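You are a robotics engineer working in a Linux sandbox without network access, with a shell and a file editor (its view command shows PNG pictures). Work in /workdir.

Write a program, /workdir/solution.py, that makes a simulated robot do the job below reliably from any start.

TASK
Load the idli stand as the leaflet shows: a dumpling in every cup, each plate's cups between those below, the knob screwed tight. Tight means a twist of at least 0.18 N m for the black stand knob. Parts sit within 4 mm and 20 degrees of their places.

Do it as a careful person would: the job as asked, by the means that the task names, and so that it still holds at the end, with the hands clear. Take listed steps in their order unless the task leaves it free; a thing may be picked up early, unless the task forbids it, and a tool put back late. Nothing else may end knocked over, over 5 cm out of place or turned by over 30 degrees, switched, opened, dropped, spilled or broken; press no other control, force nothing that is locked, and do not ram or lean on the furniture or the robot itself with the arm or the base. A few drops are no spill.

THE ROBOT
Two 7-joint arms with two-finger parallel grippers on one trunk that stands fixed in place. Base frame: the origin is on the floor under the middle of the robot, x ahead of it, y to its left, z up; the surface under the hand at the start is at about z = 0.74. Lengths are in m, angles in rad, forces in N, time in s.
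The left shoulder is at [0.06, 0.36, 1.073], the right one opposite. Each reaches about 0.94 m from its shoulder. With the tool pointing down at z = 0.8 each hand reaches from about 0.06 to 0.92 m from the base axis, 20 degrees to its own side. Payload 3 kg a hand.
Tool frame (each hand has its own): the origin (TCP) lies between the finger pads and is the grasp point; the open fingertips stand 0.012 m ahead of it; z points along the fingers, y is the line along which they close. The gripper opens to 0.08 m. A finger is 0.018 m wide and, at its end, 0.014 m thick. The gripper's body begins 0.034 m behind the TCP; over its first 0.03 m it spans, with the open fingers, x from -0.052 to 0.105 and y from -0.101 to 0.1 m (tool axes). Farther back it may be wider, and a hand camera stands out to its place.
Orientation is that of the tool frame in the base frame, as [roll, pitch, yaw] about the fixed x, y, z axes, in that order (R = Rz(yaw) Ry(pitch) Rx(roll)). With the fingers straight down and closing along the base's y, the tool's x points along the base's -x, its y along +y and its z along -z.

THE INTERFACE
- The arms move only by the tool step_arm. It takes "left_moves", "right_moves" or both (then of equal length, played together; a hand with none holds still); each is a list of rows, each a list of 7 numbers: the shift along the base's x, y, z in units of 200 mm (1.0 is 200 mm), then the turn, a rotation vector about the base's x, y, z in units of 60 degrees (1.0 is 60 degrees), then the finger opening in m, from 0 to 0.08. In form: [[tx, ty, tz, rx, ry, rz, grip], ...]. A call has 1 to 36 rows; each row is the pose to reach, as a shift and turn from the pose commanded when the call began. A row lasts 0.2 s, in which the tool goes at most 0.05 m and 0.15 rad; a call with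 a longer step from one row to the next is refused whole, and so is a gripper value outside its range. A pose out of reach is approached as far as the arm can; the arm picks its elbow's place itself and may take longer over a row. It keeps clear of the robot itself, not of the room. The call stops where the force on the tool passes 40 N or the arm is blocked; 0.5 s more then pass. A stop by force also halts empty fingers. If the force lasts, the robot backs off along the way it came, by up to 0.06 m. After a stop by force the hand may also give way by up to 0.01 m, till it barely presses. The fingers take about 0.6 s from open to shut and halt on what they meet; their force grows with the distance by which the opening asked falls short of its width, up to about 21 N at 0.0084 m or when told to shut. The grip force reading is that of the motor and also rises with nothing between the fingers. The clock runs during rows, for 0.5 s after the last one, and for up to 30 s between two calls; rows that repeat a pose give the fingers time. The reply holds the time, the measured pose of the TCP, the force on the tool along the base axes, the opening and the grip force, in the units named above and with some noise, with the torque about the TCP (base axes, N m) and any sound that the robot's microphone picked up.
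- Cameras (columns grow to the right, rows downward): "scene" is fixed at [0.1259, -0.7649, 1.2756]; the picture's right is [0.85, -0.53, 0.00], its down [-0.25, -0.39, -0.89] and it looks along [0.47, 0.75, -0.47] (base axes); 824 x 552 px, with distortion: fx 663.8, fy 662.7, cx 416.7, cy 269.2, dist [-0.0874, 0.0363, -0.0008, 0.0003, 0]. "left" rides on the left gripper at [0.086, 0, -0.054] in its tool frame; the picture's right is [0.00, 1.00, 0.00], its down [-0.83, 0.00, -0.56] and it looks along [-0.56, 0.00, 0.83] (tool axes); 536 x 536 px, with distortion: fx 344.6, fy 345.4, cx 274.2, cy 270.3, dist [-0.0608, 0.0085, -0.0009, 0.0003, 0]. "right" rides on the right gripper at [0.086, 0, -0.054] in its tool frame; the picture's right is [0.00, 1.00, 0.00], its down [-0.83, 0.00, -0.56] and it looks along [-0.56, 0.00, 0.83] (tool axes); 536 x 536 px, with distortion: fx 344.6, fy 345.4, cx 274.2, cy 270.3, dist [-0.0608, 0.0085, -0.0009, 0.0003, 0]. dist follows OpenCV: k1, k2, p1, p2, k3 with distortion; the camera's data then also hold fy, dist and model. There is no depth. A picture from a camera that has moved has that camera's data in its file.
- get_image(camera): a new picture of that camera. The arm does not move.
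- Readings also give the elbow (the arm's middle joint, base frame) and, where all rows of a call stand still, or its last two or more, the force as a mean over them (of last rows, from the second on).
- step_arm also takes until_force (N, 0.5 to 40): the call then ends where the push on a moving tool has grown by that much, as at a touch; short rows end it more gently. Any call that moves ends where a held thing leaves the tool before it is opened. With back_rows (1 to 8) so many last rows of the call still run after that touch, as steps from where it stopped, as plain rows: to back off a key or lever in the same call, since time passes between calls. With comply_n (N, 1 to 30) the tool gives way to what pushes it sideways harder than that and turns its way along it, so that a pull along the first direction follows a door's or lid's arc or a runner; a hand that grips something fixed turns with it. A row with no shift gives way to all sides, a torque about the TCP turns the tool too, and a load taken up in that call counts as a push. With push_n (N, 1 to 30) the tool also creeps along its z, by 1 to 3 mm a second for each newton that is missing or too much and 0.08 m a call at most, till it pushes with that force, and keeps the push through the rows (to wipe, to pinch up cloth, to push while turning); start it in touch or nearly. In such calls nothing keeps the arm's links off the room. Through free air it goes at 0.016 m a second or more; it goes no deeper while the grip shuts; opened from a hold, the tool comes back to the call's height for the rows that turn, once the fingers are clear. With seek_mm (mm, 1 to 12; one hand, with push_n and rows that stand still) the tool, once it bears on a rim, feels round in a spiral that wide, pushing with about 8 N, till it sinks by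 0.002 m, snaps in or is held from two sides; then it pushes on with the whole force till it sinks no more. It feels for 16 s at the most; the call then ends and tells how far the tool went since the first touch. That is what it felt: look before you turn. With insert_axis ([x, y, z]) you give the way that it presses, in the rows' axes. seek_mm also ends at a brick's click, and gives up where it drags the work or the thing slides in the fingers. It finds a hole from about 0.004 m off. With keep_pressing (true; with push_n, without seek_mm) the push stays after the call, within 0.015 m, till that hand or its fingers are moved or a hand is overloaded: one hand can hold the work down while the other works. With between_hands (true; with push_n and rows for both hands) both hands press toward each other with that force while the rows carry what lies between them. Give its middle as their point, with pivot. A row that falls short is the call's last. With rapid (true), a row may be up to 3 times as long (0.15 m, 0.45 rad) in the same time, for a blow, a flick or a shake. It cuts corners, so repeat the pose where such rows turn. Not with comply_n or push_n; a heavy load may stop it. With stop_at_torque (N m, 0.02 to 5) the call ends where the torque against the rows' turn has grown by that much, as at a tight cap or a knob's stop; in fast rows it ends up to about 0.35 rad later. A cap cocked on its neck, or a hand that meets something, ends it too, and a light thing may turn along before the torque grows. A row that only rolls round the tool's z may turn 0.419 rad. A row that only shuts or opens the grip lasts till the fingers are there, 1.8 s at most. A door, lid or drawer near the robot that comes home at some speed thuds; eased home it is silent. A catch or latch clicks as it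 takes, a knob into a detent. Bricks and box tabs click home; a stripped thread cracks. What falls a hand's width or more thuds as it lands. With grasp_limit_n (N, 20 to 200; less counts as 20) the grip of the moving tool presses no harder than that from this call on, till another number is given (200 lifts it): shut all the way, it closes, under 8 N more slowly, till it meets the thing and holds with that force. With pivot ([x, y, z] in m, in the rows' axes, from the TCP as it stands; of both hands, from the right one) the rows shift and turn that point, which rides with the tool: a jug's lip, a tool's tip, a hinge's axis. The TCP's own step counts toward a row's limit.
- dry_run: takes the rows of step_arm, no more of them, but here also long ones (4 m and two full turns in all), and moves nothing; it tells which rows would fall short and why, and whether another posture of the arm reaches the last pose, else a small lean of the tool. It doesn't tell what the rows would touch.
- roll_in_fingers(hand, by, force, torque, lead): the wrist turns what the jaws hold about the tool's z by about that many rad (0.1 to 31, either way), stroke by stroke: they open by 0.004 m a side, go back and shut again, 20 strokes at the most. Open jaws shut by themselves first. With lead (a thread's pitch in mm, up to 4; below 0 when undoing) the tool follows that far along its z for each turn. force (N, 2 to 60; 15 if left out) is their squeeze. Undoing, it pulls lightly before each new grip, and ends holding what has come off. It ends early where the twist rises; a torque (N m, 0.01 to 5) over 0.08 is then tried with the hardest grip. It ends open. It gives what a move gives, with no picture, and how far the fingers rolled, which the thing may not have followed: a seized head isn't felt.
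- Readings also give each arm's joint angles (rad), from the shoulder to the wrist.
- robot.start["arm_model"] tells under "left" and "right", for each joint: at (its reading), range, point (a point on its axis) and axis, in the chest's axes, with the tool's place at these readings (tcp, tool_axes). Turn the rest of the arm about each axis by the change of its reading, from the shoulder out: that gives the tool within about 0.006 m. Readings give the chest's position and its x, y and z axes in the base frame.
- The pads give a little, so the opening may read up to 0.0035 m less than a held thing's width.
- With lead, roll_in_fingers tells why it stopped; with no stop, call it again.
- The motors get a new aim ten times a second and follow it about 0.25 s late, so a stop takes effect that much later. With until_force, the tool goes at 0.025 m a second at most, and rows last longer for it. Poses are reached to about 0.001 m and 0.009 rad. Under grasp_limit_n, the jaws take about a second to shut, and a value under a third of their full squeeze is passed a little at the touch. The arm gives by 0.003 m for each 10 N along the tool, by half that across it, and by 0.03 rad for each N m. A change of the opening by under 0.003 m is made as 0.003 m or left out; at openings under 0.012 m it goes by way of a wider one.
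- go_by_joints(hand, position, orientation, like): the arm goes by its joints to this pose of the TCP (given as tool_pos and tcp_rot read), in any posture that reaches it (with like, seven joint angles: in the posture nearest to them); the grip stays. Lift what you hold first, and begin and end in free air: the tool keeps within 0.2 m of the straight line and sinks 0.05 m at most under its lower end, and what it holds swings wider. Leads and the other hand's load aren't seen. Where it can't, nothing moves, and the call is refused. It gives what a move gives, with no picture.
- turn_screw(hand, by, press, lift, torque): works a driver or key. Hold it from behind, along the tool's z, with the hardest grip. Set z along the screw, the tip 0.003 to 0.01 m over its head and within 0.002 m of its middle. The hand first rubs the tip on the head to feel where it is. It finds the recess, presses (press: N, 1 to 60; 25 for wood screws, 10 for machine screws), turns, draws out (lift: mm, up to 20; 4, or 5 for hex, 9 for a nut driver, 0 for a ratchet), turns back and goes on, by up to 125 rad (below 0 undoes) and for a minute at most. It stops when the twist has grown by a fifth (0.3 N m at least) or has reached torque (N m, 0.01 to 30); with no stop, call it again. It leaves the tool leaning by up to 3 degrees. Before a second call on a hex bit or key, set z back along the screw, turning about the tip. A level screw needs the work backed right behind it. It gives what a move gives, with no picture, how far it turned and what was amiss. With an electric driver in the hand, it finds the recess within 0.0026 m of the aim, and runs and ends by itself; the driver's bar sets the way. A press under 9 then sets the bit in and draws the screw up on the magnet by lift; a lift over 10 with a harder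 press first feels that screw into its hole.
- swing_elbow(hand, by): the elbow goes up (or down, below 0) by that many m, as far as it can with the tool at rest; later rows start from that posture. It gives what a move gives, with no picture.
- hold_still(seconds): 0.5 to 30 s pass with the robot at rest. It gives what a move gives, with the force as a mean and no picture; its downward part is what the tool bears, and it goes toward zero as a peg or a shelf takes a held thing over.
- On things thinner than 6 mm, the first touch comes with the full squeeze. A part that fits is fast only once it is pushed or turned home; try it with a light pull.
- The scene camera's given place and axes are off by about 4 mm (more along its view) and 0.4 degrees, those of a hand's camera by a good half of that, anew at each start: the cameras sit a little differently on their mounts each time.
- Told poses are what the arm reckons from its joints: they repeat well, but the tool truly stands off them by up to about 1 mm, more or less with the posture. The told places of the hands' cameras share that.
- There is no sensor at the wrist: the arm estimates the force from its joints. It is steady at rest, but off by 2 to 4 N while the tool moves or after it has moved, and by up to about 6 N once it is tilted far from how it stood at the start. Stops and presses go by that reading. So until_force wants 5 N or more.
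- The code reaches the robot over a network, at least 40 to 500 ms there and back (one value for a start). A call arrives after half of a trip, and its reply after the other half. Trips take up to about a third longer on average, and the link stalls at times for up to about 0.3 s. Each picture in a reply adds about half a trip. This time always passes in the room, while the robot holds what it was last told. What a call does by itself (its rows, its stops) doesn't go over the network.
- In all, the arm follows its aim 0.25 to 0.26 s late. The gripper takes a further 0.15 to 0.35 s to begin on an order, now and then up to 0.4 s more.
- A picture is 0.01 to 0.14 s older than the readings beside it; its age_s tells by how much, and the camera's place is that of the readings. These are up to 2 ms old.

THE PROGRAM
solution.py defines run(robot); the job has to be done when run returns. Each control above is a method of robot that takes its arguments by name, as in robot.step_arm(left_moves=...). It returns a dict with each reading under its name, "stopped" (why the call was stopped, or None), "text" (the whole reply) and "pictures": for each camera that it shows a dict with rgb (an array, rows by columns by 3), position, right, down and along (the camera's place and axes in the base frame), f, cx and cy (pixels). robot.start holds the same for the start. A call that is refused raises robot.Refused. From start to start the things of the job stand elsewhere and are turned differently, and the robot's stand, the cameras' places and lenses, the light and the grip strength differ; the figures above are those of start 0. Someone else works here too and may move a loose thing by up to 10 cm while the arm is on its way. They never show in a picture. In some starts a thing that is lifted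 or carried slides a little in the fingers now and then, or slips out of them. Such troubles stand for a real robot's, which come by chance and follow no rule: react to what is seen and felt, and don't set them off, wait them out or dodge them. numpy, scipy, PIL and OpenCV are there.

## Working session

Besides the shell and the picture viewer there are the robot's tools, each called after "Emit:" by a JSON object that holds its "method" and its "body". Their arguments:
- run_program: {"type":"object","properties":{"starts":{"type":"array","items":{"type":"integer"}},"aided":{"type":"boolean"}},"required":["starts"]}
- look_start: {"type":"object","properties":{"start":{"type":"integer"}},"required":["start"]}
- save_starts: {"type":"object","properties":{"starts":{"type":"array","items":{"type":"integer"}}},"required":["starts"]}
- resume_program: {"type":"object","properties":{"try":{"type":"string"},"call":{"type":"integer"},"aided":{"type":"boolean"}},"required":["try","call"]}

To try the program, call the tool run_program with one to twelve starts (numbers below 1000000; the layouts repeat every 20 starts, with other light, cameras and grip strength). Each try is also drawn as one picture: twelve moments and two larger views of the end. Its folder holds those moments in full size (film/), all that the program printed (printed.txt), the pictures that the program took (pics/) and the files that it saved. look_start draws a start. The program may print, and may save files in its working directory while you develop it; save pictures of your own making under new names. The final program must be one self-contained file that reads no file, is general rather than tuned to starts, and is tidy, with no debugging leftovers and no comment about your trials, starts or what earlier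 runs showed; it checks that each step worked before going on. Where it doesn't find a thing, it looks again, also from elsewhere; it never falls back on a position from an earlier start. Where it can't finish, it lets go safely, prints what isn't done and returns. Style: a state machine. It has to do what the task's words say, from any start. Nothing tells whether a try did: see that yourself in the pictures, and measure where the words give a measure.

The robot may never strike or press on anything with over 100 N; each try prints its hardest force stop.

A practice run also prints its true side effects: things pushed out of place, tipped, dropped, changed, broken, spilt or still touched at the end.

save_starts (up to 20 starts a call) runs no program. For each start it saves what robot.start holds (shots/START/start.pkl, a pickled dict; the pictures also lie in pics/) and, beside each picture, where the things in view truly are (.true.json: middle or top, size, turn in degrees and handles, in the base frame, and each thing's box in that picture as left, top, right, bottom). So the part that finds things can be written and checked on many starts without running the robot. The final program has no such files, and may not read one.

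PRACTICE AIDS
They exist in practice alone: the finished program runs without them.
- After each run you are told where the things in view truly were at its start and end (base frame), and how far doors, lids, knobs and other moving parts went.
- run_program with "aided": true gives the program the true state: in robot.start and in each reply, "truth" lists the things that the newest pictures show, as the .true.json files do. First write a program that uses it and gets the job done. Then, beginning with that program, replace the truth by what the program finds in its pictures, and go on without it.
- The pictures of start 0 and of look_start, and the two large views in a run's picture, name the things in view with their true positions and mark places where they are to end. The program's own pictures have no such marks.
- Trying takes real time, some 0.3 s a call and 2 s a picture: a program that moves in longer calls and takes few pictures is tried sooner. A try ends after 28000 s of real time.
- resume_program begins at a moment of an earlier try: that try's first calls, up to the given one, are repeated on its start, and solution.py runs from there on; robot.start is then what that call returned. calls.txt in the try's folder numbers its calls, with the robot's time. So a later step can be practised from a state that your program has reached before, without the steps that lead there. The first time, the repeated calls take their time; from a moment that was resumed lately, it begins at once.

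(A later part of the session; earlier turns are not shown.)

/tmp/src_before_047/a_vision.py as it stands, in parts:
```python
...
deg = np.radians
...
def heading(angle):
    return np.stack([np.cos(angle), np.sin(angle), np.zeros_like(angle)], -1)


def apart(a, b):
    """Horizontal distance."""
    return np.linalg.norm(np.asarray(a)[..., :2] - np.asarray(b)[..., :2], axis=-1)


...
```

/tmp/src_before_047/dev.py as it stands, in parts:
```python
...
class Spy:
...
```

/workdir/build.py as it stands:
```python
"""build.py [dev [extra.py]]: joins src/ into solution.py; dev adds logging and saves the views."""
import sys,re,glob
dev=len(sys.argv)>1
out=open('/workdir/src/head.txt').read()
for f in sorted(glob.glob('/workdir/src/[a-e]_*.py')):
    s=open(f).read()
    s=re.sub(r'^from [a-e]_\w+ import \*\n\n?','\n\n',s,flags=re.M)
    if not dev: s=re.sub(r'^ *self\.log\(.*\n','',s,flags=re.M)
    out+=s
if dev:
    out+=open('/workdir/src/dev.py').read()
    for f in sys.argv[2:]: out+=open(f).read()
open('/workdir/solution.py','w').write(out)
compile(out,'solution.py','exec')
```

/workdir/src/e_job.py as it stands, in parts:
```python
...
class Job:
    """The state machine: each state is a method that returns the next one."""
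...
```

```bash
cd /workdir; grep -vE " q |poke|plan " runs/047_start24/log.txt | cut -c1-220
```

```text
  72 approach dumpling left [0.487 0.0295 0.744 0] [-40 12] -40 [-0.125 1.03 0 0]
  84 wedge [1.3 1 2.6 3.6 1.4 1.4 2.4 2.2]
  84 grip dumpling 0.0357 0.0369 0.9 1.8 [0.517 -0.493 0.812]
  87 held 0.6886 0.0357 0.6 [-0.51 -1.41]
  87 cup 0 0 [-35 12] [-0.6 0.325 0]
  90 set 7 0 [5.73 -4.02] -0.9
  95 inspect dumpling dz -0.7122 yaw 0.9497 at [486 160] [0.775] [0.741 0.198 0.28] off [3.85 0 0] collar 0.05543 knob 0.07539 1000
  96   true straighten rice dumpling [4 -1 4] 4.123 3 plate [485 161 771] -90
 109 straighten 0 [3.67 -1.15 0] [35 12] [0.8 0.8 0 0.4 0 0.3 0.8 2.3]
 115 inspect dumpling dz -0.6928 yaw -1.2 at [486 162] [0.625] [0.764 0.0632 0.0801] off [2.58 0 0] collar -0.05727 knob 0.253 1000
 119 approach dumpling left [0.498 0.33 0.744 0] [-35 12] -35 [-0.0487 -1.19 0 0]
 131 wedge [-0.1 2.4 3.1 4.5 7.1 6.2 1.7 1.6]
 131 grip dumpling 0.0352 0.0362 1.5 2 [0.9 0.12 0.612]
 134 held 0.771 0.0351 1.4 [-0.762 0.633]
 134 cup 2 0 [-85 12] [0.448 -1.25 0]
 137 set 7 180 [-0.61 6.97] -0.7
 142 inspect dumpling dz -0.5943 yaw -0.2975 at [485 161] [0.87] [0.783 0.155 0.692] off [2.16 0 5.61] collar 0.06007 knob 0.08068 1010
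 143   true straighten rice dumpling [2 7.11 7] 7.381 2 plate [484 161 770] -90
 143   true straighten rice dumpling [0 -1 7] 1 0 plate [484 161 770] -90
 156 straighten 2 [1.46 5.42 0] [-85 12] [-0.7 0 0.6 0.8 0.5 2.1 2.8 5.2]
 162 inspect dumpling dz -0.3954 yaw -2.031 at [486 160] [0.714] [0.751 0.212 0.674] off [1.1 0 1.35] collar 0.116 knob 0.1128 1010
 163   true approach rice dumpling [1.32 -0.686 5] 1.484 4 plate [485 162 771] -92
 163   true approach rice dumpling [1.03 -1.46 5] 1.789 4 plate [485 162 771] -92
 166 approach dumpling left [0.415 0.0179 0.744 0] [-45 12] -45 [-0.118 0.139 0 0]
 178 wedge [-0.1 -2.1 1.9 3.2 4 0.7 0.8 1.2]
 178 grip dumpling 0.0353 0.0364 1 2 [0.613 -0.0887 0.312]
 181 held 0.8499 0.0352 0.6 [0.451 -0.285]
 181 cup 1 0 [85 12] [-0.194 0.865 0]
 184 set 7 90 [-6.97 0.61] -0.3
 189 inspect dumpling dz -0.3493 yaw -1.931 at [486 162] [0.796] [0.787 0.778 0.892] off [1.74 5.41 1.07] collar 0.005844 knob 0.3052 1110
 190   true straighten rice dumpling [1.32 0.314 7] 1.353 0 plate [485 162 770] -92
 203 straighten 1 [-5.39 -0.408 0] [85 12] [0.1 0.8 -0.1 1 0.8 1 1.3 2.1]
 209 inspect dumpling dz -0.3921 yaw -1.823 at [486 161] [0.808] [0.752 0.83 0.906] off [1.49 1.26 1.02] collar 0.08904 knob 0.246 1110
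 210   true approach rice dumpling [1.32 0.314 7] 1.353 0 plate [485 161 770] -92
 214 approach spacer left [0.383 0.255 0.74 0] [-125 38] -115 [0.0375 0.468 0 0]
 218 grip spacer 0.016 0 36.5 [383 255 763]
 218 down spacer 0.016 0 36.5 -0.4 [-0.0507 0.0613 -0.588]
 221 load spacer [0.198 0.0656 -1.46] [0 0 0] [0.91]
 221 rod True [0.287 0.357] [-0.642 0.918] [0.487] [0.678]
 226 down True [0.048 -0.304 -0.388] None [-0.3, -1.2, -0.2]
 231 inspect spacer dz -0.286 yaw -1.956 at [487 161] [0.862] [0.761 0.846 0.723] off [1.82 0.744 1.03] collar 0.6848 knob 0.02361 1111
 232   true approach rice dumpling [1.32 0.314 7] 1.353 0 plate [486 161 770] -92
 232   true approach rice dumpling [0.657 0.15 7] 0.6737 0 plate [486 161 770] -92
 232   true approach rice dumpling [0.0268 -0.464 7] 0.4652 0 plate [486 161 770] -92
 236 approach plate right [0.543 -0.178 0.744 0.809] [30 38] 161.7 [0.527 3.24 1.05 -2.63]
 240 grip plate 0.0172 0 35.4 [543 -175 774]
 240 down plate 0.0172 0 35.4 1.6 [-0.11 0.417 -0.139]
 243 load plate [0.909 -0.0804 0] [4.65 0.0989 -0.856] [0.678]
 243 rod False [0 0] [0.133 0.603] [0.588] [0.58]
 248 down True [0.0214 0.529 -0.022] None [-0.8, -0.7, 1.7]
 253 inspect plate dz -0.989 yaw 178.4 at [488 161] [0.728] [0.222 0.139 0.0732] off [0 0 0] collar 0.02045 knob 0.07254 0000
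 254   true approach rice dumpling [1.32 0.314 7] 1.353 0 plate [487 161 770] -92
 256 approach dumpling right [0.566 0.0206 0.744 0] [130 12] 130 [0.198 1.57 0 0]
 268 wedge [0.2 1.7 3.8 4.8 6.4 7.4 3.7 3]
 268 grip dumpling 0.0355 0.0364 1.9 3.8 [0.146 -0.142 0.361]
 271 held 0.5742 0.0353 1.9 [1.05 -0.491]
 271 cup 1 0 [-30 12] [-0.376 0.777 0]
 274 set 5 45 [4.83 1.29] 0.6
 279 inspect dumpling dz -1.146 yaw 178.1 at [488 161] [0.707] [0.261 0.584 0.194] off [0 5.8 0] collar 0.03459 knob 0.1399 0100
 292 straighten 1 [5.68 1.17 0] [-30 12] [0.3 0.5 0.4 0.5 1.2 2.5 3.4 5]
 298 inspect dumpling dz -1.234 yaw 176.8 at [488 161] [0.652] [0.238 0.691 0.223] off [0 1.37 0] collar 0.03573 knob 0.1607 0100
 302 approach dumpling left [0.422 0.331 0.744 0] [-35 12] -35 [0.0671 -1.81 -0.0512 0]
 314 wedge [-0.3 0.7 4.9 5.8 2.6 1.4 1.3 1.5]
 314 grip dumpling 0.0353 0.0364 0.2 1.9 [0.412 0.655 1.21]
 317 held 0.5872 0.0353 0.7 [-0.19 0.0916]
 317 cup 2 0 [25 12] [-2.3 -0.249 0]
 320 set 9 200 [-6.36 -6.36] 0
 325 inspect dumpling dz -0.3369 yaw 180.4 at [487 162] [0.782] [0.184 0.79 0.79] off [0 1.76 6.41] collar 0.2 knob 0.2122 0110
 326   true straighten rice dumpling [-3 -5.11 7] 5.921 0 plate [486 162 810] 90
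 338 straighten 2 [-3.81 -5.16 0] [30 12] [1.2 1.1 1.1 0.6 1.3 2.5 2.8 3.3]
 344 inspect dumpling dz -0.9051 yaw 181.2 at [487 160] [0.813] [0.146 0.751 0.793] off [0 1.77 0.798] collar 0.1969 knob 0.1995 0110
 345   true approach rice dumpling [0.668 0.517 6] 0.8448 1 plate [486 161 810] 91
 348 approach dumpling left [0.573 0.33 0.744 0] [-135 12] -135 [-0.805 -0.604 0 0]
 360 wedge [-1.7 -0.2 2.3 4.9 5.8 1.1 0 1.5]
 360 grip dumpling 0.0354 0.0364 1.7 2 [-0.186 0.524 0.412]
 363 held 0.675 0.0353 1 [-0.954 -0.083]
 363 cup 0 0 [-145 12] [-0.501 0.251 0]
 366 set 6 300 [-5.44 2.54] -0.6
 371 inspect dumpling dz -0.5431 yaw 181.2 at [486 160] [0.815] [0.719 0.769 0.843] off [5.39 0.461 1.72] collar 0.1007 knob 0.224 1110
 372   true straighten rice dumpling [0.668 0.517 7] 0.8448 0 plate [486 161 810] 91
 372   true straighten rice dumpling [-4.01 2.77 7] 4.87 0 plate [486 161 810] 91
 384 straighten 0 [-4.62 2.77 0] [-145 12] [0.1 1.2 0.8 1.7 2.3 2.2 1.9 3.8]
 390 inspect dumpling dz -0.8685 yaw 181.4 at [487 161] [0.859] [0.706 0.737 0.837] off [0.3 0.507 1.68] collar 0.1559 knob 0.2043 1110
 391   true approach rice dumpling [1.34 1.15 7] 1.768 0 plate [487 161 810] 92
 391   true approach rice dumpling [0.973 0.536 7] 1.111 0 plate [487 161 810] 92
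cpu 86
```

```bash
cd /workdir; cat > tmp/x6.py <<'E'

LAST=[None]
_ga=Spy.__getattr__
def ga(s,n):
    f=_ga(s,n)
    def call(**k):
        r=f(**k)
        if n=='get_image': LAST[0]=r.get('truth')
        return r
    return call
Spy.__getattr__=ga
_insp=Job.inspect
def inspect(self):
    placed=self.placed; r=_insp(self); T=LAST[0] or []; scene=self.scene
    PP=[t for t in T if 'plate' in t['name'] and apart(t['centre'],scene.stand)<0.02]
    if PP and scene.plates:
        P=max(PP,key=lambda t:t['centre'][2]); cups=np.array(P['centre'])+0.044*heading(deg(P['yaw']+90+np.array([0,120,240])))
        o=[apart(t['centre'],cups).min()*1e3 for t in T if 'dump' in t['name'] and apart(t['centre'],P['centre'])<0.07 and t['centre'][2]>P['centre'][2]]
        self.log('true',placed and placed.name,np.array(o),'plate',np.array(P['centre'])*1e3,P['yaw'],P['tilt'])
    return r
Job.inspect=inspect
E
python build.py dev tmp/x6.py
```

```text
(no output)
```

Emit:
{"method": "run_program", "body": {"starts": [101,102,103,104,117,119], "aided": true}}

```text
start 101: the program ran to its end; ended at 1191 s after 611 calls; force stops 0; side effects: none; picture: runs/048_start101/film.png
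truly, at the start (base frame, m): idli stand middle [0.596, 0.13, 0.826], turned -105.0 degrees; idli plate middle [0.477, 0.471, 0.756], turned -90.0 degrees; rice dumpling middle [0.529, 0.344, 0.761], turned -90.0 degrees; rice dumpling middle [0.604, 0.344, 0.761], turned -40.0 degrees; rice dumpling middle [0.679, 0.344, 0.761], turned 10.0 degrees; steel spacer middle [0.439, 0.342, 0.754], turned -90.0 degrees; idli plate middle [0.47, -0.24, 0.756], turned -73.0 degrees; rice dumpling middle [0.518, -0.112, 0.761], turned -68.0 degrees; rice dumpling middle [0.593, -0.11, 0.761], turned -18.0 degrees; rice dumpling middle [0.668, -0.108, 0.761], turned 32.0 degrees; steel spacer middle [0.428, -0.112, 0.754], turned -88.0 degrees; idli plate middle [0.651, 0.471, 0.756], turned -60.0 degrees; rice dumpling middle [0.529, 0.274, 0.761], turned -50.0 degrees; rice dumpling middle [0.604, 0.274, 0.761], turned 0.0 degrees; rice dumpling middle [0.679, 0.274, 0.761], turned 50.0 degrees; steel spacer middle [0.484, 0.068, 0.75], turned -144.0 degrees
truly, at the end (base frame, m): idli stand middle [0.596, 0.13, 0.826], turned -107.0 degrees; idli plate middle [0.596, 0.129, 0.81], turned -33.0 degrees; rice dumpling middle [0.572, 0.093, 0.857], turned 176.0 degrees; rice dumpling middle [0.64, 0.126, 0.857], turned -69.0 degrees; rice dumpling middle [0.577, 0.167, 0.857], turned 101.0 degrees; idli plate middle [0.597, 0.129, 0.89], turned -34.0 degrees; rice dumpling middle [0.62, 0.165, 0.897], turned 101.0 degrees; rice dumpling middle [0.553, 0.131, 0.897], turned -64.0 degrees; rice dumpling middle [0.615, 0.091, 0.897], turned 136.0 degrees; idli plate middle [0.596, 0.13, 0.77], turned -92.0 degrees; rice dumpling middle [0.576, 0.167, 0.777], turned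 158.0 degrees; idli plate middle [0.596, 0.129, 0.85], turned 26.0 degrees; rice dumpling middle [0.619, 0.166, 0.817], turned 14.0 degrees; rice dumpling middle [0.554, 0.131, 0.817], turned 108.0 degrees; black stand knob middle [0.596, 0.13, 0.916], turned -64.0 degrees; red tray middle [0.564, 0.397, 0.746], turned -90.0 degrees

start 102: the program ran to its end; ended at 1415 s after 616 calls; force stops 0; side effects: none; picture: runs/048_start102/film.png
truly, at the start (base frame, m): idli stand middle [0.514, 0.046, 0.826], turned -90.0 degrees; idli plate middle [0.42, 0.425, 0.756], turned -89.0 degrees; rice dumpling middle [0.474, 0.299, 0.761], turned -89.0 degrees; rice dumpling middle [0.549, 0.3, 0.761], turned -39.0 degrees; rice dumpling middle [0.624, 0.301, 0.761], turned 11.0 degrees; steel spacer middle [0.384, 0.296, 0.754], turned -89.0 degrees; idli plate middle [0.422, -0.294, 0.756], turned -73.0 degrees; rice dumpling middle [0.47, -0.165, 0.761], turned -68.0 degrees; rice dumpling middle [0.545, -0.163, 0.761], turned -18.0 degrees; rice dumpling middle [0.62, -0.161, 0.761], turned 32.0 degrees; steel spacer middle [0.38, -0.166, 0.754], turned -88.0 degrees; idli plate middle [0.594, 0.428, 0.756], turned -59.0 degrees; rice dumpling middle [0.486, 0.212, 0.761], turned 123.0 degrees; rice dumpling middle [0.55, 0.23, 0.761], turned 1.0 degrees; rice dumpling middle [0.621, 0.218, 0.761], turned 36.0 degrees; steel spacer middle [0.41, 0.055, 0.75], turned 136.0 degrees
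truly, at the end (base frame, m): idli plate middle [0.516, 0.047, 0.89], turned -35.0 degrees; rice dumpling middle [0.473, 0.05, 0.897], turned -114.0 degrees; rice dumpling middle [0.534, 0.008, 0.897], turned -72.0 degrees; rice dumpling middle [0.542, 0.082, 0.897], turned 36.0 degrees; idli plate middle [0.515, 0.047, 0.81], turned -33.0 degrees; rice dumpling middle [0.498, 0.086, 0.857], turned -8.0 degrees; rice dumpling middle [0.49, 0.011, 0.857], turned -139.0 degrees; idli plate middle [0.515, 0.047, 0.85], turned -94.0 degrees; idli plate middle [0.516, 0.047, 0.77], turned 147.0 degrees; black stand knob middle [0.516, 0.047, 0.916], turned 38.0 degrees; red tray middle [0.509, 0.352, 0.746], turned -89.0 degrees

start 103: the program ran to its end; ended at 2009 s after 663 calls; force stops 0; side effects: none; picture: runs/048_start103/film.png
truly, at the start (base frame, m): idli stand middle [0.538, 0.02, 0.826], turned -100.0 degrees; idli plate middle [0.402, 0.369, 0.756], turned -89.0 degrees; rice dumpling middle [0.455, 0.243, 0.761], turned -89.0 degrees; rice dumpling middle [0.53, 0.243, 0.761], turned -39.0 degrees; rice dumpling middle [0.605, 0.244, 0.761], turned 11.0 degrees; steel spacer middle [0.365, 0.24, 0.754], turned -89.0 degrees; idli plate middle [0.42, -0.328, 0.756], turned -79.0 degrees; rice dumpling middle [0.481, -0.205, 0.761], turned -74.0 degrees; rice dumpling middle [0.556, -0.211, 0.761], turned -24.0 degrees; rice dumpling middle [0.63, -0.216, 0.761], turned 26.0 degrees; steel spacer middle [0.391, -0.197, 0.754], turned -94.0 degrees; idli plate middle [0.576, 0.371, 0.756], turned -59.0 degrees; rice dumpling middle [0.456, 0.173, 0.761], turned -49.0 degrees; rice dumpling middle [0.531, 0.173, 0.761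], turned 1.0 degrees; rice dumpling middle [0.606, 0.174, 0.761], turned 51.0 degrees; steel spacer middle [0.441, 0.033, 0.75], turned 165.0 degrees
truly, at the end (base frame, m): idli stand middle [0.536, 0.019, 0.826], turned -100.0 degrees; idli plate middle [0.402, 0.369, 0.756], turned -89.0 degrees; rice dumpling middle [0.455, 0.243, 0.761], turned -89.0 degrees; rice dumpling middle [0.53, 0.243, 0.761], turned -39.0 degrees; rice dumpling middle [0.605, 0.244, 0.761], turned 11.0 degrees; steel spacer middle [0.365, 0.24, 0.754], turned -89.0 degrees; idli plate middle [0.42, -0.328, 0.756], turned -79.0 degrees; rice dumpling middle [0.481, -0.205, 0.761], turned -74.0 degrees; rice dumpling middle [0.556, -0.211, 0.761], turned -24.0 degrees; rice dumpling middle [0.63, -0.216, 0.761], turned 26.0 degrees; steel spacer middle [0.391, -0.197, 0.754], turned -94.0 degrees; idli plate middle [0.536, 0.019, 0.77], turned -90.0 degrees; rice dumpling middle [0.514, 0.056, 0.777], turned 140.0 degrees; rice dumpling middle [0.58, 0.019, 0.777], turned 4.0 degrees; rice dumpling middle [0.514, -0.018, 0.777], turned -9.0 degrees; steel spacer middle [0.441, 0.033, 0.75], turned 165.0 degrees
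approach: the spacer is not where it was
approach: the spacer is not where it was
approach: the spacer is not where it was
approach: the spacer is not where it was
approach: the spacer is not where it was
approach: the spacer is not where it was
approach: the spacer is not where it was
approach: the spacer is not where it was
approach: the spacer is not where it was
approach: the spacer is not where it was
approach: the spacer is not where it was
approach: the spacer is not where it was
approach: the spacer is not where it was
approach: the spacer is not where it was
approach: the spacer is not where it was
approach: the spacer is not where it was
approach: the spacer is not where it was
approach: the spacer is not where it was
approach: the spacer is not where it was
approach: the spacer is not where it was
approach: the spacer is not where it was
Not done: the stand holds 1 of 4 plates, 3 of 12 dumplings and 0 of 3 spacers; the knob is not tight.

start 104: the program ran to its end; ended at 1269 s after 605 calls; force stops 0; side effects: none; picture: runs/048_start104/film.png
truly, at the start (base frame, m): idli stand middle [0.485, 0.162, 0.826], turned -93.0 degrees; idli plate middle [0.37, 0.526, 0.756], turned -90.0 degrees; rice dumpling middle [0.422, 0.399, 0.761], turned -90.0 degrees; rice dumpling middle [0.497, 0.399, 0.761], turned -40.0 degrees; rice dumpling middle [0.572, 0.399, 0.761], turned 10.0 degrees; steel spacer middle [0.332, 0.397, 0.754], turned -90.0 degrees; idli plate middle [0.368, -0.18, 0.756], turned -73.0 degrees; rice dumpling middle [0.417, -0.052, 0.761], turned -68.0 degrees; rice dumpling middle [0.492, -0.05, 0.761], turned -18.0 degrees; rice dumpling middle [0.567, -0.048, 0.761], turned 32.0 degrees; steel spacer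 middle [0.327, -0.052, 0.754], turned -88.0 degrees; idli plate middle [0.544, 0.526, 0.756], turned -60.0 degrees; rice dumpling middle [0.422, 0.329, 0.761], turned -50.0 degrees; rice dumpling middle [0.497, 0.329, 0.761], turned 0.0 degrees; rice dumpling middle [0.572, 0.329, 0.761], turned 50.0 degrees; steel spacer middle [0.383, 0.256, 0.75], turned 165.0 degrees
truly, at the end (base frame, m): idli stand middle [0.485, 0.162, 0.826], turned -96.0 degrees; idli plate middle [0.485, 0.163, 0.89], turned -163.0 degrees; rice dumpling middle [0.499, 0.12, 0.897], turned -138.0 degrees; rice dumpling middle [0.443, 0.173, 0.897], turned -76.0 degrees; rice dumpling middle [0.515, 0.195, 0.897], turned 21.0 degrees; steel spacer middle [0.484, 0.162, 0.832], turned -110.0 degrees; idli plate middle [0.485, 0.163, 0.81], turned -161.0 degrees; rice dumpling middle [0.526, 0.153, 0.857], turned -125.0 degrees; rice dumpling middle [0.471, 0.202, 0.857], turned 94.0 degrees; rice dumpling middle [0.454, 0.13, 0.857], turned -158.0 degrees; steel spacer middle [0.485, 0.163, 0.872], turned -94.0 degrees; idli plate middle [0.484, 0.162, 0.85], turned -102.0 degrees; rice dumpling middle [0.514, 0.195, 0.817], turned 1.0 degrees; rice dumpling middle [0.498, 0.121, 0.817], turned -84.0 degrees; rice dumpling middle [0.441, 0.171, 0.817], turned 28.0 degrees; steel spacer middle [0.484, 0.162, 0.792], turned 160.0 degrees

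start 117: the program ran to its end; ended at 1414 s after 655 calls; force stops 0; side effects: none; picture: runs/048_start117/film.png
truly, at the start (base frame, m): idli stand middle [0.538, -0.038, 0.826], turned -103.0 degrees; idli plate middle [0.481, 0.329, 0.756], turned -90.0 degrees; rice dumpling middle [0.533, 0.202, 0.761], turned -90.0 degrees; rice dumpling middle [0.608, 0.202, 0.761], turned -40.0 degrees; rice dumpling middle [0.683, 0.202, 0.761], turned 10.0 degrees; steel spacer middle [0.443, 0.201, 0.754], turned -90.0 degrees; idli plate middle [0.472, -0.386, 0.756], turned -73.0 degrees; rice dumpling middle [0.52, -0.257, 0.761], turned -68.0 degrees; rice dumpling middle [0.595, -0.255, 0.761], turned -18.0 degrees; rice dumpling middle [0.67, -0.253, 0.761], turned 32.0 degrees; steel spacer middle [0.43, -0.258, 0.754], turned -88.0 degrees; idli plate middle [0.655, 0.329, 0.756], turned -60.0 degrees; rice dumpling middle [0.532, 0.132, 0.761], turned -50.0 degrees; rice dumpling middle [0.607, 0.132, 0.761], turned 0.0 degrees; rice dumpling middle [0.682, 0.132, 0.761], turned 50.0 degrees; steel spacer middle [0.638, -0.028, 0.75], turned 179.0 degrees
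truly, at the end (base frame, m): idli stand middle [0.539, -0.039, 0.826], turned -116.0 degrees; idli plate middle [0.539, -0.039, 0.77], turned -103.0 degrees; rice dumpling middle [0.551, -0.08, 0.897], turned -130.0 degrees; rice dumpling middle [0.499, -0.028, 0.897], turned -78.0 degrees; rice dumpling middle [0.57, -0.007, 0.897], turned -83.0 degrees; idli plate middle [0.539, -0.039, 0.81], turned -44.0 degrees; rice dumpling middle [0.581, -0.05, 0.857], turned -113.0 degrees; rice dumpling middle [0.528, 0.005, 0.857], turned 1.0 degrees; idli plate middle [0.539, -0.038, 0.89], turned -166.0 degrees; idli plate middle [0.539, -0.038, 0.85], turned -105.0 degrees; rice dumpling middle [0.527, 0.003, 0.777], turned 7.0 degrees; black stand knob middle [0.539, -0.039, 0.916], turned -156.0 degrees; red tray middle [0.557, -0.309, 0.746], turned -88.0 degrees
approach: the dumpling is not where it was

start 119: the program ran to its end; ended at 1774 s after 820 calls; force stops 0; side effects: none; picture: runs/048_start119/film.png
truly, at the start (base frame, m): idli stand middle [0.436, 0.042, 0.826], turned -90.0 degrees; idli plate middle [0.357, 0.427, 0.756], turned -86.0 degrees; rice dumpling middle [0.417, 0.303, 0.761], turned -86.0 degrees; rice dumpling middle [0.492, 0.308, 0.761], turned -36.0 degrees; rice dumpling middle [0.567, 0.313, 0.761], turned 14.0 degrees; steel spacer middle [0.328, 0.295, 0.754], turned -86.0 degrees; idli plate middle [0.381, -0.287, 0.756], turned -75.0 degrees; rice dumpling middle [0.433, -0.16, 0.761], turned -70.0 degrees; rice dumpling middle [0.508, -0.16, 0.761], turned -20.0 degrees; rice dumpling middle [0.583, -0.159, 0.761], turned 30.0 degrees; steel spacer middle [0.343, -0.159, 0.754], turned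 -90.0 degrees; idli plate middle [0.531, 0.438, 0.756], turned -56.0 degrees; rice dumpling middle [0.422, 0.233, 0.761], turned -46.0 degrees; rice dumpling middle [0.497, 0.238, 0.761], turned 4.0 degrees; rice dumpling middle [0.571, 0.243, 0.761], turned 54.0 degrees; steel spacer middle [0.585, 0.146, 0.75], turned 109.0 degrees
truly, at the end (base frame, m): idli stand middle [0.436, 0.043, 0.826], turned -90.0 degrees; idli plate middle [0.435, 0.043, 0.85], turned -90.0 degrees; rice dumpling middle [0.417, 0.303, 0.761], turned -86.0 degrees; rice dumpling middle [0.492, 0.308, 0.761], turned -36.0 degrees; rice dumpling middle [0.567, 0.313, 0.761], turned 14.0 degrees; steel spacer middle [0.435, 0.043, 0.872], turned -88.0 degrees; idli plate middle [0.435, 0.043, 0.77], turned -89.0 degrees; rice dumpling middle [0.459, 0.082, 0.816], turned -75.0 degrees; rice dumpling middle [0.48, 0.044, 0.856], turned -15.0 degrees; rice dumpling middle [0.415, 0.081, 0.857], turned 104.0 degrees; idli plate middle [0.534, 0.152, 0.783], turned -42.0 degrees; rice dumpling middle [0.457, 0.004, 0.817], turned -106.0 degrees; rice dumpling middle [0.401, 0.047, 0.82], turned -94.0 degrees; rice dumpling middle [0.412, 0.007, 0.859], turned -16.0 degrees; idli plate middle [0.436, 0.043, 0.81], turned -30.0 degrees; rice dumpling middle [0.414, 0.004, 0.777], turned -21.0 degrees
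grip: the right arm stopped: stopped in row 6 (right hand): the held thing left the tool; the commanded pose is now the measured one
sight: the left arm stopped: stopped in row 8 (left hand): the held thing left the tool; the commanded pose is now the measured one
approach: no plate is seen where it can be gripped
approach: no plate is seen where it can be gripped
approach: no plate is seen where it can be gripped
approach: no plate is seen where it can be gripped
approach: no plate is seen where it can be gripped
approach: no plate is seen where it can be gripped
approach: no plate is seen where it can be gripped
approach: no plate is seen where it can be gripped
approach: no plate is seen where it can be gripped
approach: no plate is seen where it can be gripped
approach: no plate is seen where it can be gripped
approach: no plate is seen where it can be gripped
approach: no plate is seen where it can be gripped
approach: no plate is seen where it can be gripped
approach: no plate is seen where it can be gripped
approach: no plate is seen where it can be gripped
approach: no plate is seen where it can be gripped
approach: no plate is seen where it can be gripped
approach: no plate is seen where it can be gripped
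Not done: the stand holds 3 of 4 plates, 9 of 12 dumplings and 3 of 3 spacers; the knob is not tight.
```

```bash
cd /workdir; python tmp/sum.py 48 | cut -c1-260 | awk '!(/TROUBLE approach/ && c[$3$4$5$6]++>1)'; grep -h " true " runs/048_*/log.txt | grep -E "true (spacer|None)" | cut -c1-120 | head -40
```

```text
== 048_start101 cpu 224
 plate yaws [-0.1, -0.7, -0.7, -0.5]
 pokes 8
 dumpling gaps [35.4, 35.2, 35.2, 35.4, 35.4, 35.4, 35.2, 35.4, 35.2, 35.2, 35.2, 35.2] force 0.6 1.6
 wedge peaks [4.1, 2.6, 3.0, 4.1, 5.9, 2.3, 3.3, 2.8, 2.5, 2.5, 3.9, 3.8]
 held 0.3899 0.7511 squeeze [30.9]
 twist n 18 mean8 [-0.03, 0.05, 0.19] 0.2623 z 930.4 928.3
== 048_start102 cpu 239
 plate yaws [-0.2, 0.2, -0.3, -0.5]
 pokes 8
 dumpling gaps [36.0, 35.4, 35.4, 35.7, 35.7, 35.7, 35.4, 35.4, 35.4, 35.4, 35.4, 35.4] force 0.1 2.3
 wedge peaks [7.1, 6.0, 7.5, 6.2, 8.7, 4.6, 4.9, 5.2, 4.4, 5.9, 8.0, 2.9, 4.4]
 held 0.4828 0.7684 squeeze [29.5]
 twist n 16 mean8 [0.18, 0.21, 0.24] 0.2363 z 929.9 929.2
== 048_start103 cpu 1048
 plate yaws [0.0]
 pokes 1
 dumpling gaps [35.8, 35.0, 35.3] force 1.5 2.0
 wedge peaks [7.5, 7.1, 6.1]
 held 0.4988 0.7674 squeeze [38.9]
    154 TROUBLE approach: the spacer is not where it was
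    180 TROUBLE approach: the spacer is not where it was
== 048_start104 cpu 236
 plate yaws [0.2, -6.7, -7.2, -7.0]
 pokes 8
 dumpling gaps [35.2, 35.2, 35.2, 35.2, 35.4, 35.2, 35.2, 35.2, 35.2, 35.2, 35.2, 35.2] force 0.8 1.9
 wedge peaks [5.5, 4.6, 5.8, 5.1, 5.5, 4.2, 8.4, 5.3, 6.1, 6.4, 4.3, 6.0, 7.5]
 held 0.3607 0.6879 squeeze [42.3]
 twist n 22 mean8 [0.08, 0.07, 0.13, 0.21] 0.2542 z 931.4 931.3
== 048_start117 cpu 269
 plate yaws [0.1, 0.2, -1.0, -0.9]
 pokes 9
 dumpling gaps [35.8, 35.5, 35.5, 35.2, 35.2, 35.5, 35.8, 35.2, 35.2, 35.5, 35.5, 35.5] force 0.4 2.1
 wedge peaks [2.3, 4.5, 4.8, 7.6, 5.4, 4.6, 9.4, 8.8, 8.4, 6.1, 7.5, 6.7, 8.0, 6.4]
 held 0.5124 0.8147 squeeze [33.3]
 twist n 28 mean8 [-0.03, 0.02, 0.12, 0.2, 0.24, 0.23] 0.2269 z 930.6 929.1
    198 TROUBLE approach: the dumpling is not where it was
== 048_start119 cpu 682
 plate yaws [-0.0, 0.4, 0.7]
 pokes 6
 dumpling gaps [35.0, 35.4, 35.4, 35.4, 36.0, 35.4, 35.4, 35.4, 35.4] force 0.4 1.7
 wedge peaks [3.4, 3.3, 5.5, 1.7, 3.9, 4.4, 3.8, 4.0, 4.0]
 held 0.493 0.811 squeeze [30.1]
    182   ! grip step_arm stopped in row 6 (right hand): the held thing left the tool; the commanded pose is now the measured one [] [([-0.5, -1.4, -1.4], 0.0, 23.1, 0.8824)]
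    182 TROUBLE grip: the right arm stopped: stopped in row 6 (right hand): the held thing left the tool; the commanded pose is now the measured one
    451   ! sight step_arm stopped in row 8 (left hand): the held thing left the tool; the commanded pose is now the measured one [] [([0.9, 1.0, 2.7], 0.0, 23.3, 0.9673)]
    451 TROUBLE sight: the left arm stopped: stopped in row 8 (left hand): the held thing left the tool; the commanded pose is now the measured one
    473 TROUBLE approach: no plate is seen where it can be gripped
    492 TROUBLE approach: no plate is seen where it can be gripped
 173 true spacer [0.895 1.41 2.11] plate [595 130 770] -90 0
 309 true spacer [] plate [594 128 810] -30 0
 428 true spacer [43 43.7 42.7] plate [594 129 810] -30 0
 550 true None [0.974 0.768 1.99] plate [596 128 890] -31 0
 610 true None [1.67 1.07 2.01] plate [597 129 890] -34 0
 313 true spacer [1.01 1.11 1] plate [516 48 810] -30 0
 433 true spacer [1.42 1.02 0.791] plate [515 47 850] -91 0
 557 true None [1.61 0.997 0.902] plate [515 48 890] -33 0
 615 true None [1.18 1.06 1.29] plate [516 47 890] -35 0
 175 true None [1.11 0 1.11] plate [536 19 770] -90 0
 200 true None [1.11 0 1.11] plate [536 19 770] -90 0
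 225 true None [1.11 0 1.11] plate [536 19 770] -90 0
 250 true None [1.11 0 1.11] plate [536 19 770] -90 0
 276 true None [1.11 0 1.11] plate [536 19 770] -90 0
 301 true None [1.11 0 1.11] plate [536 19 770] -90 0
 326 true None [1.11 0 1.11] plate [536 19 770] -90 0
 351 true None [1.11 0 1.11] plate [536 19 770] -90 0
 377 true None [1.11 0 1.11] plate [536 19 770] -90 0
 402 true None [1.11 0 1.11] plate [536 19 770] -90 0
 427 true None [1.11 0 1.11] plate [536 19 770] -90 0
 453 true None [1.11 0 1.11] plate [536 19 770] -90 0
 478 true None [1.11 0 1.11] plate [536 19 770] -90 0
 503 true None [1.11 0 1.11] plate [536 19 770] -90 0
 528 true None [1.11 0 1.11] plate [536 19 770] -90 0
 554 true None [1.11 0 1.11] plate [536 19 770] -90 0
 579 true None [1.11 0 1.11] plate [536 19 770] -90 0
 604 true None [1.11 0 1.11] plate [536 19 770] -90 0
 629 true None [1.11 0 1.11] plate [536 19 770] -90 0
 655 true None [1.11 0 1.11] plate [536 19 770] -90 0
 287 true spacer [0.539 1.29 0.489] plate [485 162 810] -157 0
 418 true spacer [1.71 1.51 1.25] plate [484 160 850] -97 0
 539 true None [0.951 0.473 0.366] plate [485 161 890] -159 0
 603 true None [1.46 0.878 0.18] plate [485 163 890] -163 0
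 174 true spacer [0.845] plate [537 -38 770] -89 0
 218 true None [] plate [538 -40 810] -30 0
 318 true spacer [0.105 1] plate [538 -40 810] -30 0
 461 true spacer [43.5 43 41.7 0.105 1] plate [538 -40 810] -30 0
 584 true None [1.66 2.01 0.241] plate [538 -40 890] -155 0
 654 true None [1.52 3.13 0.783] plate [539 -38 890] -166 0
 173 true spacer [] plate [436 43 770] -89 0
```

```bash
cd /workdir; grep -nE "approach spacer|TROUBLE|survey" runs/048_start103/log.txt | head -12 | cut -c1-200; echo; grep -n "left the tool" runs/048_start119/log.txt | cut -c1-250; grep -B12 -A14 "TROUBLE sight" runs/048_start119/log.txt | cut -c1-220
```

```text
3:  45 survey {'plate': 4, 'spacer': 3, 'dumpling': 12, 'knob': 1, 'toppled spacer': 0} [0.537 0.0217 0.74] 0.6949
48: 154 approach spacer right [0.44 0.0324 0.74 0] [170 38] 145 [0.401 0.337 0.674 0]
49: 154 TROUBLE approach: the spacer is not where it was
50: 165   ! survey go_by_joints None [] []
51: 173 survey {'plate': 3, 'spacer': 3, 'dumpling': 9, 'knob': 1, 'toppled spacer': 0} [0.535 0.0208 0.74] 0.6949
55: 180 approach spacer right [0.44 0.0331 0.74 0] [170 38] 145 [0.697 -0.67 0.674 0]
56: 180 TROUBLE approach: the spacer is not where it was
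57: 198 survey {'plate': 3, 'spacer': 3, 'dumpling': 9, 'knob': 1, 'toppled spacer': 0} [0.535 0.0208 0.74] 0.6949
61: 205 approach spacer right [0.439 0.0331 0.74 0] [170 38] 145 [0.829 -0.411 0.674 0]
62: 205 TROUBLE approach: the spacer is not where it was
63: 223 survey {'plate': 3, 'spacer': 3, 'dumpling': 9, 'knob': 1, 'toppled spacer': 0} [0.535 0.0211 0.74] 0.6949
67: 230 approach spacer right [0.44 0.0332 0.74 0] [170 38] 145 [0.485 -0.563 0.674 0]

61: 182   ! grip step_arm stopped in row 6 (right hand): the held thing left the tool; the commanded pose is now the measured one [] [([-0.5, -1.4, -1.4], 0.0, 23.1, 0.8824)]
62: 182 TROUBLE grip: the right arm stopped: stopped in row 6 (right hand): the held thing left the tool; the commanded pose is now the measured one
177: 451   ! sight step_arm stopped in row 8 (left hand): the held thing left the tool; the commanded pose is now the measured one [] [([0.9, 1.0, 2.7], 0.0, 23.3, 0.9673)]
178: 451 TROUBLE sight: the left arm stopped: stopped in row 8 (left hand): the held thing left the tool; the commanded pose is now the measured one
 430 down spacer 0.017 0 30.3 1.9 [-0.125 0.621 0.361]
 433 load spacer [0.0745 -0.205 -1.64] [0 0 0] [0.854]
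 433 rod True [-0.49 1.22] [0.169 0.646] [0.38] [0.651]
 437 poke [0.0944 -0.257 -10.1] [1.4, -1.5, 2.1]
 438 down True [0.359 -0.0248 0.775] None [3.3, -1.4, 1.2]
 443 inspect spacer dz -0.072 yaw 0.5071 at [435 42.1] [0.882] [0.806 0.888 0.709] off [1.28 0.353 1.27] collar 0.7341 knob 0.04388 1111
 443 true spacer [0.768 0.72 0.825] plate [435 43 850] -89 0
 443 q left [0.066 -0.25 0.578 2.35 0.066 1.11 -0.628]
 445 approach plate left [0.531 0.437 0.742 0.588] [5 38] 31.84 [0.677 -0.64 3.63 -2.58]
 449 grip plate 0.0173 0 29.8 [531 437 775]
 449 down plate 0.0173 0 29.8 2.7 [0.0931 0.0834 0.276]
 451   ! sight step_arm stopped in row 8 (left hand): the held thing left the tool; the commanded pose is now the measured one [] [([0.9, 1.0, 2.7], 0.0, 23.3, 0.9673)]
 451 TROUBLE sight: the left arm stopped: stopped in row 8 (left hand): the held thing left the tool; the commanded pose is now the measured one
 471 survey {'plate': 0, 'spacer': 1, 'dumpling': 3, 'knob': 1, 'toppled spacer': 0} [0.433 0.0413 0.74] 0.6558
 473 inspect None dz -2.211 yaw -0.5438 at [436 43.4] [0.741] [0.782 0.812 0.904] off [0.388 0.644 1.91] collar 0.5834 knob 0.2179 1111
 473 true None [1.41 2 2.33] plate [435 43 850] -90 2
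 473 q right [0.211 -0.049 0.6 2.16 0.026 1.16 -0.08]
 473 TROUBLE approach: no plate is seen where it can be gripped
 490 survey {'plate': 0, 'spacer': 1, 'dumpling': 3, 'knob': 1, 'toppled spacer': 0} [0.434 0.0467 0.74] 0.6558
 492 inspect None dz -0.186 yaw 0.4056 at [435 41.3] [0.846] [0.775 0.907 0.769] off [0.388 1.15 1.6] collar 0.6731 knob 0.1189 1111
 492 true None [1.41 2 2.33] plate [435 43 850] -90 2
 492 q left [0.284 -0.236 0.387 2.36 0.063 1.14 -0.25]
 492 TROUBLE approach: no plate is seen where it can be gripped
 509 survey {'plate': 0, 'spacer': 0, 'dumpling': 3, 'knob': 1, 'toppled spacer': 0} [0.434 0.0411 0.74] 0.6558
 511 inspect None dz -2.245 yaw -0.5884 at [437 43.7] [0.735] [0.763 0.81 0.896] off [0.0716 0.728 1.81] collar 0.6536 knob 0.1825 1111
 511 true None [1.41 2 2.33] plate [435 43 850] -90 2
 511 q right [0.342 -0.047 0.469 2.16 0.017 1.16 -0.072]
```

View /workdir/runs/048_start119/film.png

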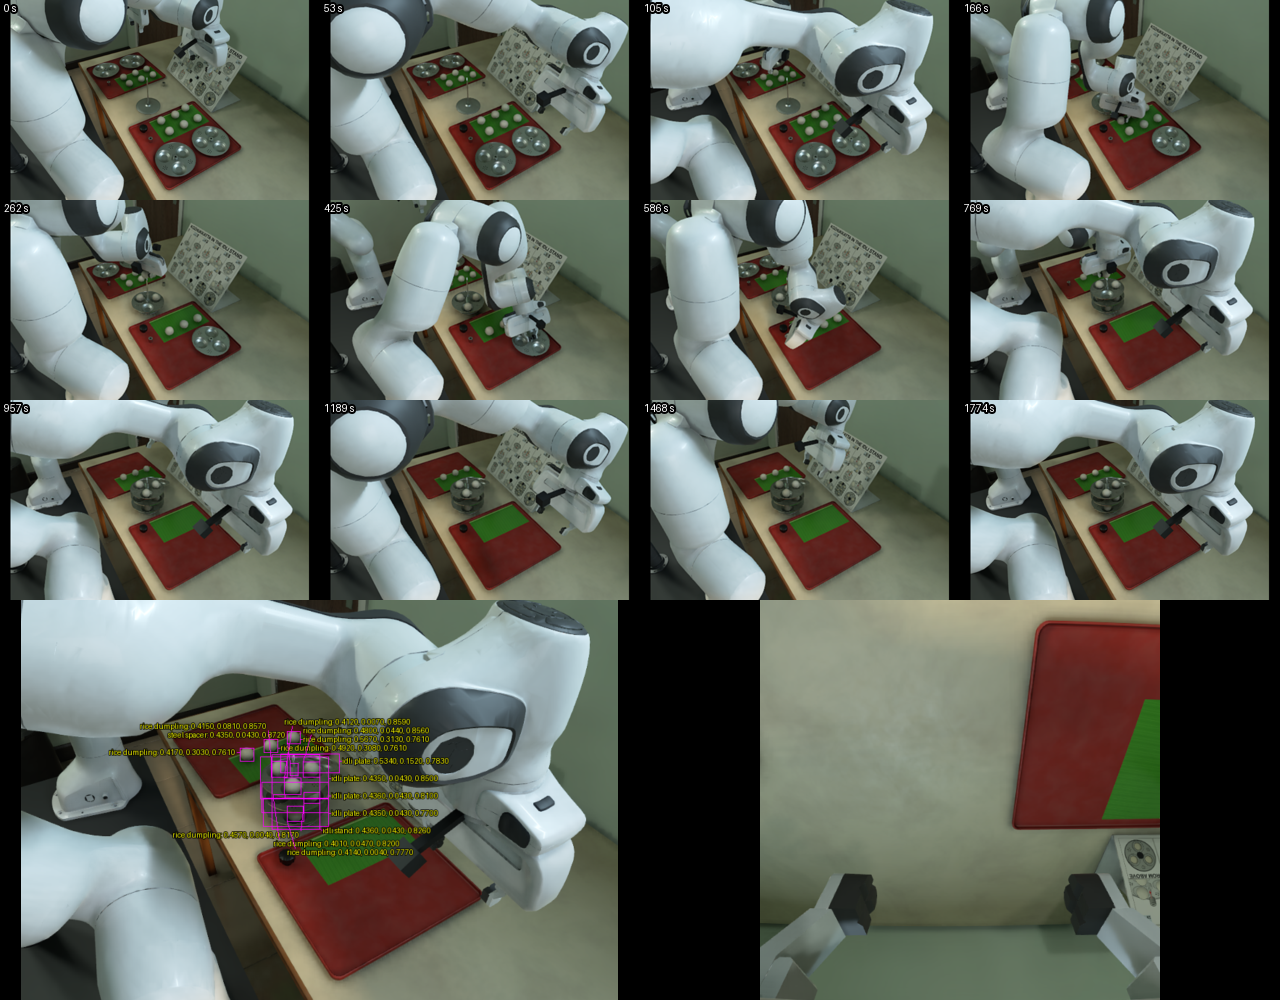

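```bash
cd /workdir; cat tmp/data.py; grep -H "left the tool" runs/*/log.txt | grep -v TROUBLE | sed -E 's/runs\///; s/\/log.txt//; s/step_arm stopped in//; s/the held thing.*measured one//' | cut -c1-160
```

```text
import sys,pickle,json,glob,numpy as np,cv2
sys.path.insert(0,'/workdir/src')
from scipy.spatial.transform import Rotation
def run11(s):
    return pickle.load(open(f'/workdir/runs/011_start{s}/data.pkl','rb'))
def shots(s):
    st=pickle.load(open(f'/workdir/shots/{s}/start.pkl','rb')); T={}
    for f in glob.glob(f'/workdir/shots/{s}/**/*.true.json',recursive=True):
        J=json.load(open(f)); J=J if isinstance(J,list) else J.get('things',J)
        for t in J: T[(t['name'],tuple(t['centre']))]=t
    return [dict(tag='start',side=h,pic=st['pictures'][h],pos=np.array(st[h+'_tool_pos']),rot=Rotation.from_euler('xyz',st[h+'_tcp_rot']).as_matrix(),truth=list(T.values())) for h in('left','right')]
def old(f,side=None):
    d=pickle.load(open(f'/workdir/runs/{f}.pkl','rb')); L=d['last']
    side=side or min(('left','right'),key=lambda h:np.linalg.norm(np.array(L[h+'_tool_pos'])-d['pic']['position']))
    return dict(tag=f,side=side,pic=d['pic'],pos=np.array(L[side+'_tool_pos']),rot=Rotation.from_euler('xyz',L[side+'_tcp_rot']).as_matrix(),gap=L[side+'_finger_gap'],truth=d.get('truth'))
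def tile(ims,cols,out):
    H=max(i.shape[0] for i in ims); W=max(i.shape[1] for i in ims); rows=(len(ims)+cols-1)//cols
    T=np.zeros((rows*H,cols*W,3),np.uint8)
    for k,i in enumerate(ims): T[k//cols*H:k//cols*H+i.shape[0],k%cols*W:k%cols*W+i.shape[1]]=i
    cv2.imwrite(out,T[...,::-1])
def views11(s,tags=None):
    from a_vision import View
    M=pickle.load(open('/workdir/tmp/mounts.pkl','rb')); out=[]
    for d in run11(s):
        if tags and d['tag'] not in tags: continue
        v=View(d['pic'],d['pos'],d['rot'],0.08,M[s,d['side']][0]); v.d=d; v.table=M[s,d['side']][1]; out.append(v)
    return out
def truth11(s):
    T={}
    for d in run11(s)[5:]:
        for t in d['truth']: T[t['name'],tuple(t['centre'])]=t
    return list(T.values())
def runviews(run,states=None,calls=None):
    from a_vision import View
    run=glob.glob(f'/workdir/runs/{run}')[0] if '_' in str(run) else glob.glob(f'/workdir/runs/{int(run):03d}_*')[0]
    D=pickle.load(open(run+'/dev.pkl','rb')); fs=sorted(f for f in glob.glob(run+'/pics/*_left.png')+glob.glob(run+'/pics/*_right.png') if not f.split('/')[-1].startswith('000'))
    fs.sort(key=lambda f:int(f.split('/')[-1].split('_')[0])); fs=fs[len(fs)-len(D['views']):] if not glob.glob(run+'/tr.pkl') else _pair(fs,D['views'])
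    for d,f in zip(D['views'],fs):
        if (states and d['state'] not in states) or (calls and d['call'] not in calls): continue
        pic=dict(d['pic'],rgb=cv2.imread(f)[...,::-1].copy())
        v=View(pic,d['pos'],d['rot'],d['gap'],d['mount']); v.d=d; v.table=d['table']; v.run=run; v.file=f; yield v
def scene_of(v):
    from d_scene import Scene,KINDS
    s=Scene(); s.__dict__.update(v.d['scene']['scene']); s.loose={k:list(s.loose.get(k.name,[])) for k in KINDS}; return s
def draw(im,v,O,p,c=(255,0,0)):
    for u in v.trace(O,p)[0][0]: cv2.circle(im,(int(round(u[0])),int(round(u[1]))),0,c,-1)
def _pair(fs,views):
    out=[];i=0; P=[json.load(open(f[:-3]+'json'))['position'] for f in fs]
    for d in views:
        while np.linalg.norm(np.array(P[i])-d['pic']['position'])>3e-4: i+=1
        out.append(fs[i]); i+=1
    return out
013_start0: 126   ! grip  row 2 (right hand):  []
013_start0: 184   ! grip  row 2 (right hand):  []
014_start0: 167   ! grip  row 2 (right hand):  []
014_start0: 202   ! grip  row 2 (right hand):  []
014_start0: 314   ! grip  row 2 (left hand):  []
014_start0: 420   ! grip  row 2 (right hand):  []
014_start3:  73   ! grip  row 2 (left hand):  []
014_start3: 227   ! grip  row 2 (left hand):  []
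015_start3:  84   ! exp  row 3 (left hand):  []
015_start3:  84 ask 0.034 gap 0.0321 F 3.3 stopped in row 3 (left hand): 
015_start3:  91   ! exp  row 3 (left hand):  []
015_start3:  91    again gap 0.0315 F 0.1 stopped in row 3 (left hand): 
015_start3:  94   ! exp  row 1 (left hand):  []
015_start3:  94    again gap 0.0302 F 2 stopped in row 1 (left hand): 
015_start3: 107   ! exp  row 3 (left hand):  []
015_start3: 107 ask 0.036 gap 0.0295 F 11 stopped in row 3 (left hand): 
015_start3: 110   ! exp  row 3 (left hand):  []
015_start3: 110 ask 0.035 gap 0.035 F 0.6 stopped in row 3 (left hand): 
015_start3: 116   ! exp  row 3 (left hand):  []
015_start3: 116 ask 0.033 gap 0.0305 F 24 stopped in row 3 (left hand): 
015_start3: 119   ! exp  row 3 (left hand):  []
015_start3: 119 ask 0.032 gap 0.0307 F 27.4 stopped in row 3 (left hand): 
016_start3:  79   ! exp  row 1 (left hand):  []
016_start3:  87   ! exp  row 1 (left hand):  []
016_start3: 106   ! exp  row 2 (left hand):  []
016_start3: 130   ! exp  row 2 (left hand):  []
016_start3: 138   ! exp  row 2 (left hand):  []
016_start3: 146   ! exp  row 2 (left hand):  []
016_start3: 166   ! exp  row 2 (left hand):  []
016_start3: 174   ! exp  row 2 (left hand):  []
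016_start3: 187   ! exp  row 2 (left hand):  []
016_start3: 219   ! exp  row 1 (left hand):  []
017_start3:  75   ! exp  row 2 (left hand):  []
017_start3:  79   ! exp  row 1 (left hand):  []
017_start3:  84   ! exp  row 2 (left hand):  []
017_start3: 128   ! exp  row 1 (left hand):  []
017_start3: 136   ! exp  row 1 (left hand):  []
017_start3: 152   ! exp  row 1 (left hand):  []
017_start3: 191   ! exp  row 2 (left hand):  []
017_start3: 242   ! exp  row 4 (left hand):  []
017_start3: 245   ! exp  row 4 (left hand):  []
017_start3: 254   ! exp  row 4 (left hand):  []
017_start3: 258   ! exp  row 1 (left hand):  []
017_start3: 269   ! exp  row 4 (left hand):  []
017_start3: 272   ! exp  row 4 (left hand):  []
017_start3: 331   ! exp  row 1 (left hand):  []
017_start3: 336   ! exp  row 2 (left hand):  []
019_start3:  76   ! exp  row 2 (left hand):  []
019_start3:  80   ! exp  row 2 (left hand):  []
019_start3:  84   ! exp  row 2 (left hand):  []
019_start3: 133   ! exp  row 2 (left hand):  []
019_start3: 145   ! exp  row 2 (left hand):  []
019_start3: 280   ! exp  row 2 (left hand):  []
019_start3: 337   ! exp  row 2 (left hand):  []
028_start4:  74   ! grip  row 2 (left hand):  []
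028_start4: 255   ! grip  row 2 (right hand):  []
028_start4: 285   ! grip  row 2 (left hand):  []
028_start4: 330   ! grip  row 2 (right hand):  []
028_start4: 362   ! grip  row 2 (left hand):  []
028_start4: 450   ! grip  row 2 (right hand):  []
028_start4: 497   ! grip  row 2 (left hand):  []
028_start4: 615   ! grip  row 2 (left hand):  []
028_start4: 674   ! grip  row 2 (left hand):  []
028_start6:  73   ! grip  row 2 (left hand):  []
028_start6: 223   ! grip  row 6 (right hand):  []
028_start6: 270   ! grip  row 2 (left hand):  []
028_start6: 413   ! grip  row 2 (left hand):  []
028_start6: 494   ! grip  row 2 (right hand):  []
028_start6: 597   ! grip  row 2 (left hand):  []
028_start6: 627   ! grip  row 2 (left hand):  []
031_start4: 137   ! exp  row 1 (left hand):  []
031_start4: 154   ! exp  row 1 (left hand):  []
031_start4: 171   ! exp  row 1 (left hand):  []
031_start4: 188   ! exp  row 1 (left hand):  []
032_start4: 123   ! exp  row 1 (left hand):  []
032_start4: 130   ! exp  row 1 (left hand):  []
032_start4: 138   ! exp  row 1 (left hand):  []
032_start4: 151   ! exp  row 1 (left hand):  []
032_start4: 158   ! exp  row 1 (left hand):  []
032_start4: 165   ! exp  row 1 (left hand):  []
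032_start4: 173   ! exp  row 1 (left hand):  []
032_start4: 262   ! exp  row 1 (left hand):  []
033_start4:  80   ! exp  row 1 (left hand):  []
033_start4: 104   ! exp  row 1 (left hand):  []
036_start4: 437   ! grip  row 6 (left hand):  []
036_start6: 339   ! grip  row 6 (right hand):  []
041_start15:  56   ! grip  row 6 (left hand):  [] [([-1.5, 0.0, -0.3], 0.0, 24.2, 0.8813)]
042_start26: 218   ! grip  row 4 (left hand):  [] [([-2.3, 1.9, -0.5], 0.0, 34.8, 0.8418)]
048_start119: 182   ! grip  row 6 (right hand):  [] [([-0.5, -1.4, -1.4], 0.0, 23.1, 0.8824)]
048_start119: 451   ! sight  row 8 (left hand):  [] [([0.9, 1.0, 2.7], 0.0, 23.3, 0.9673)]
```

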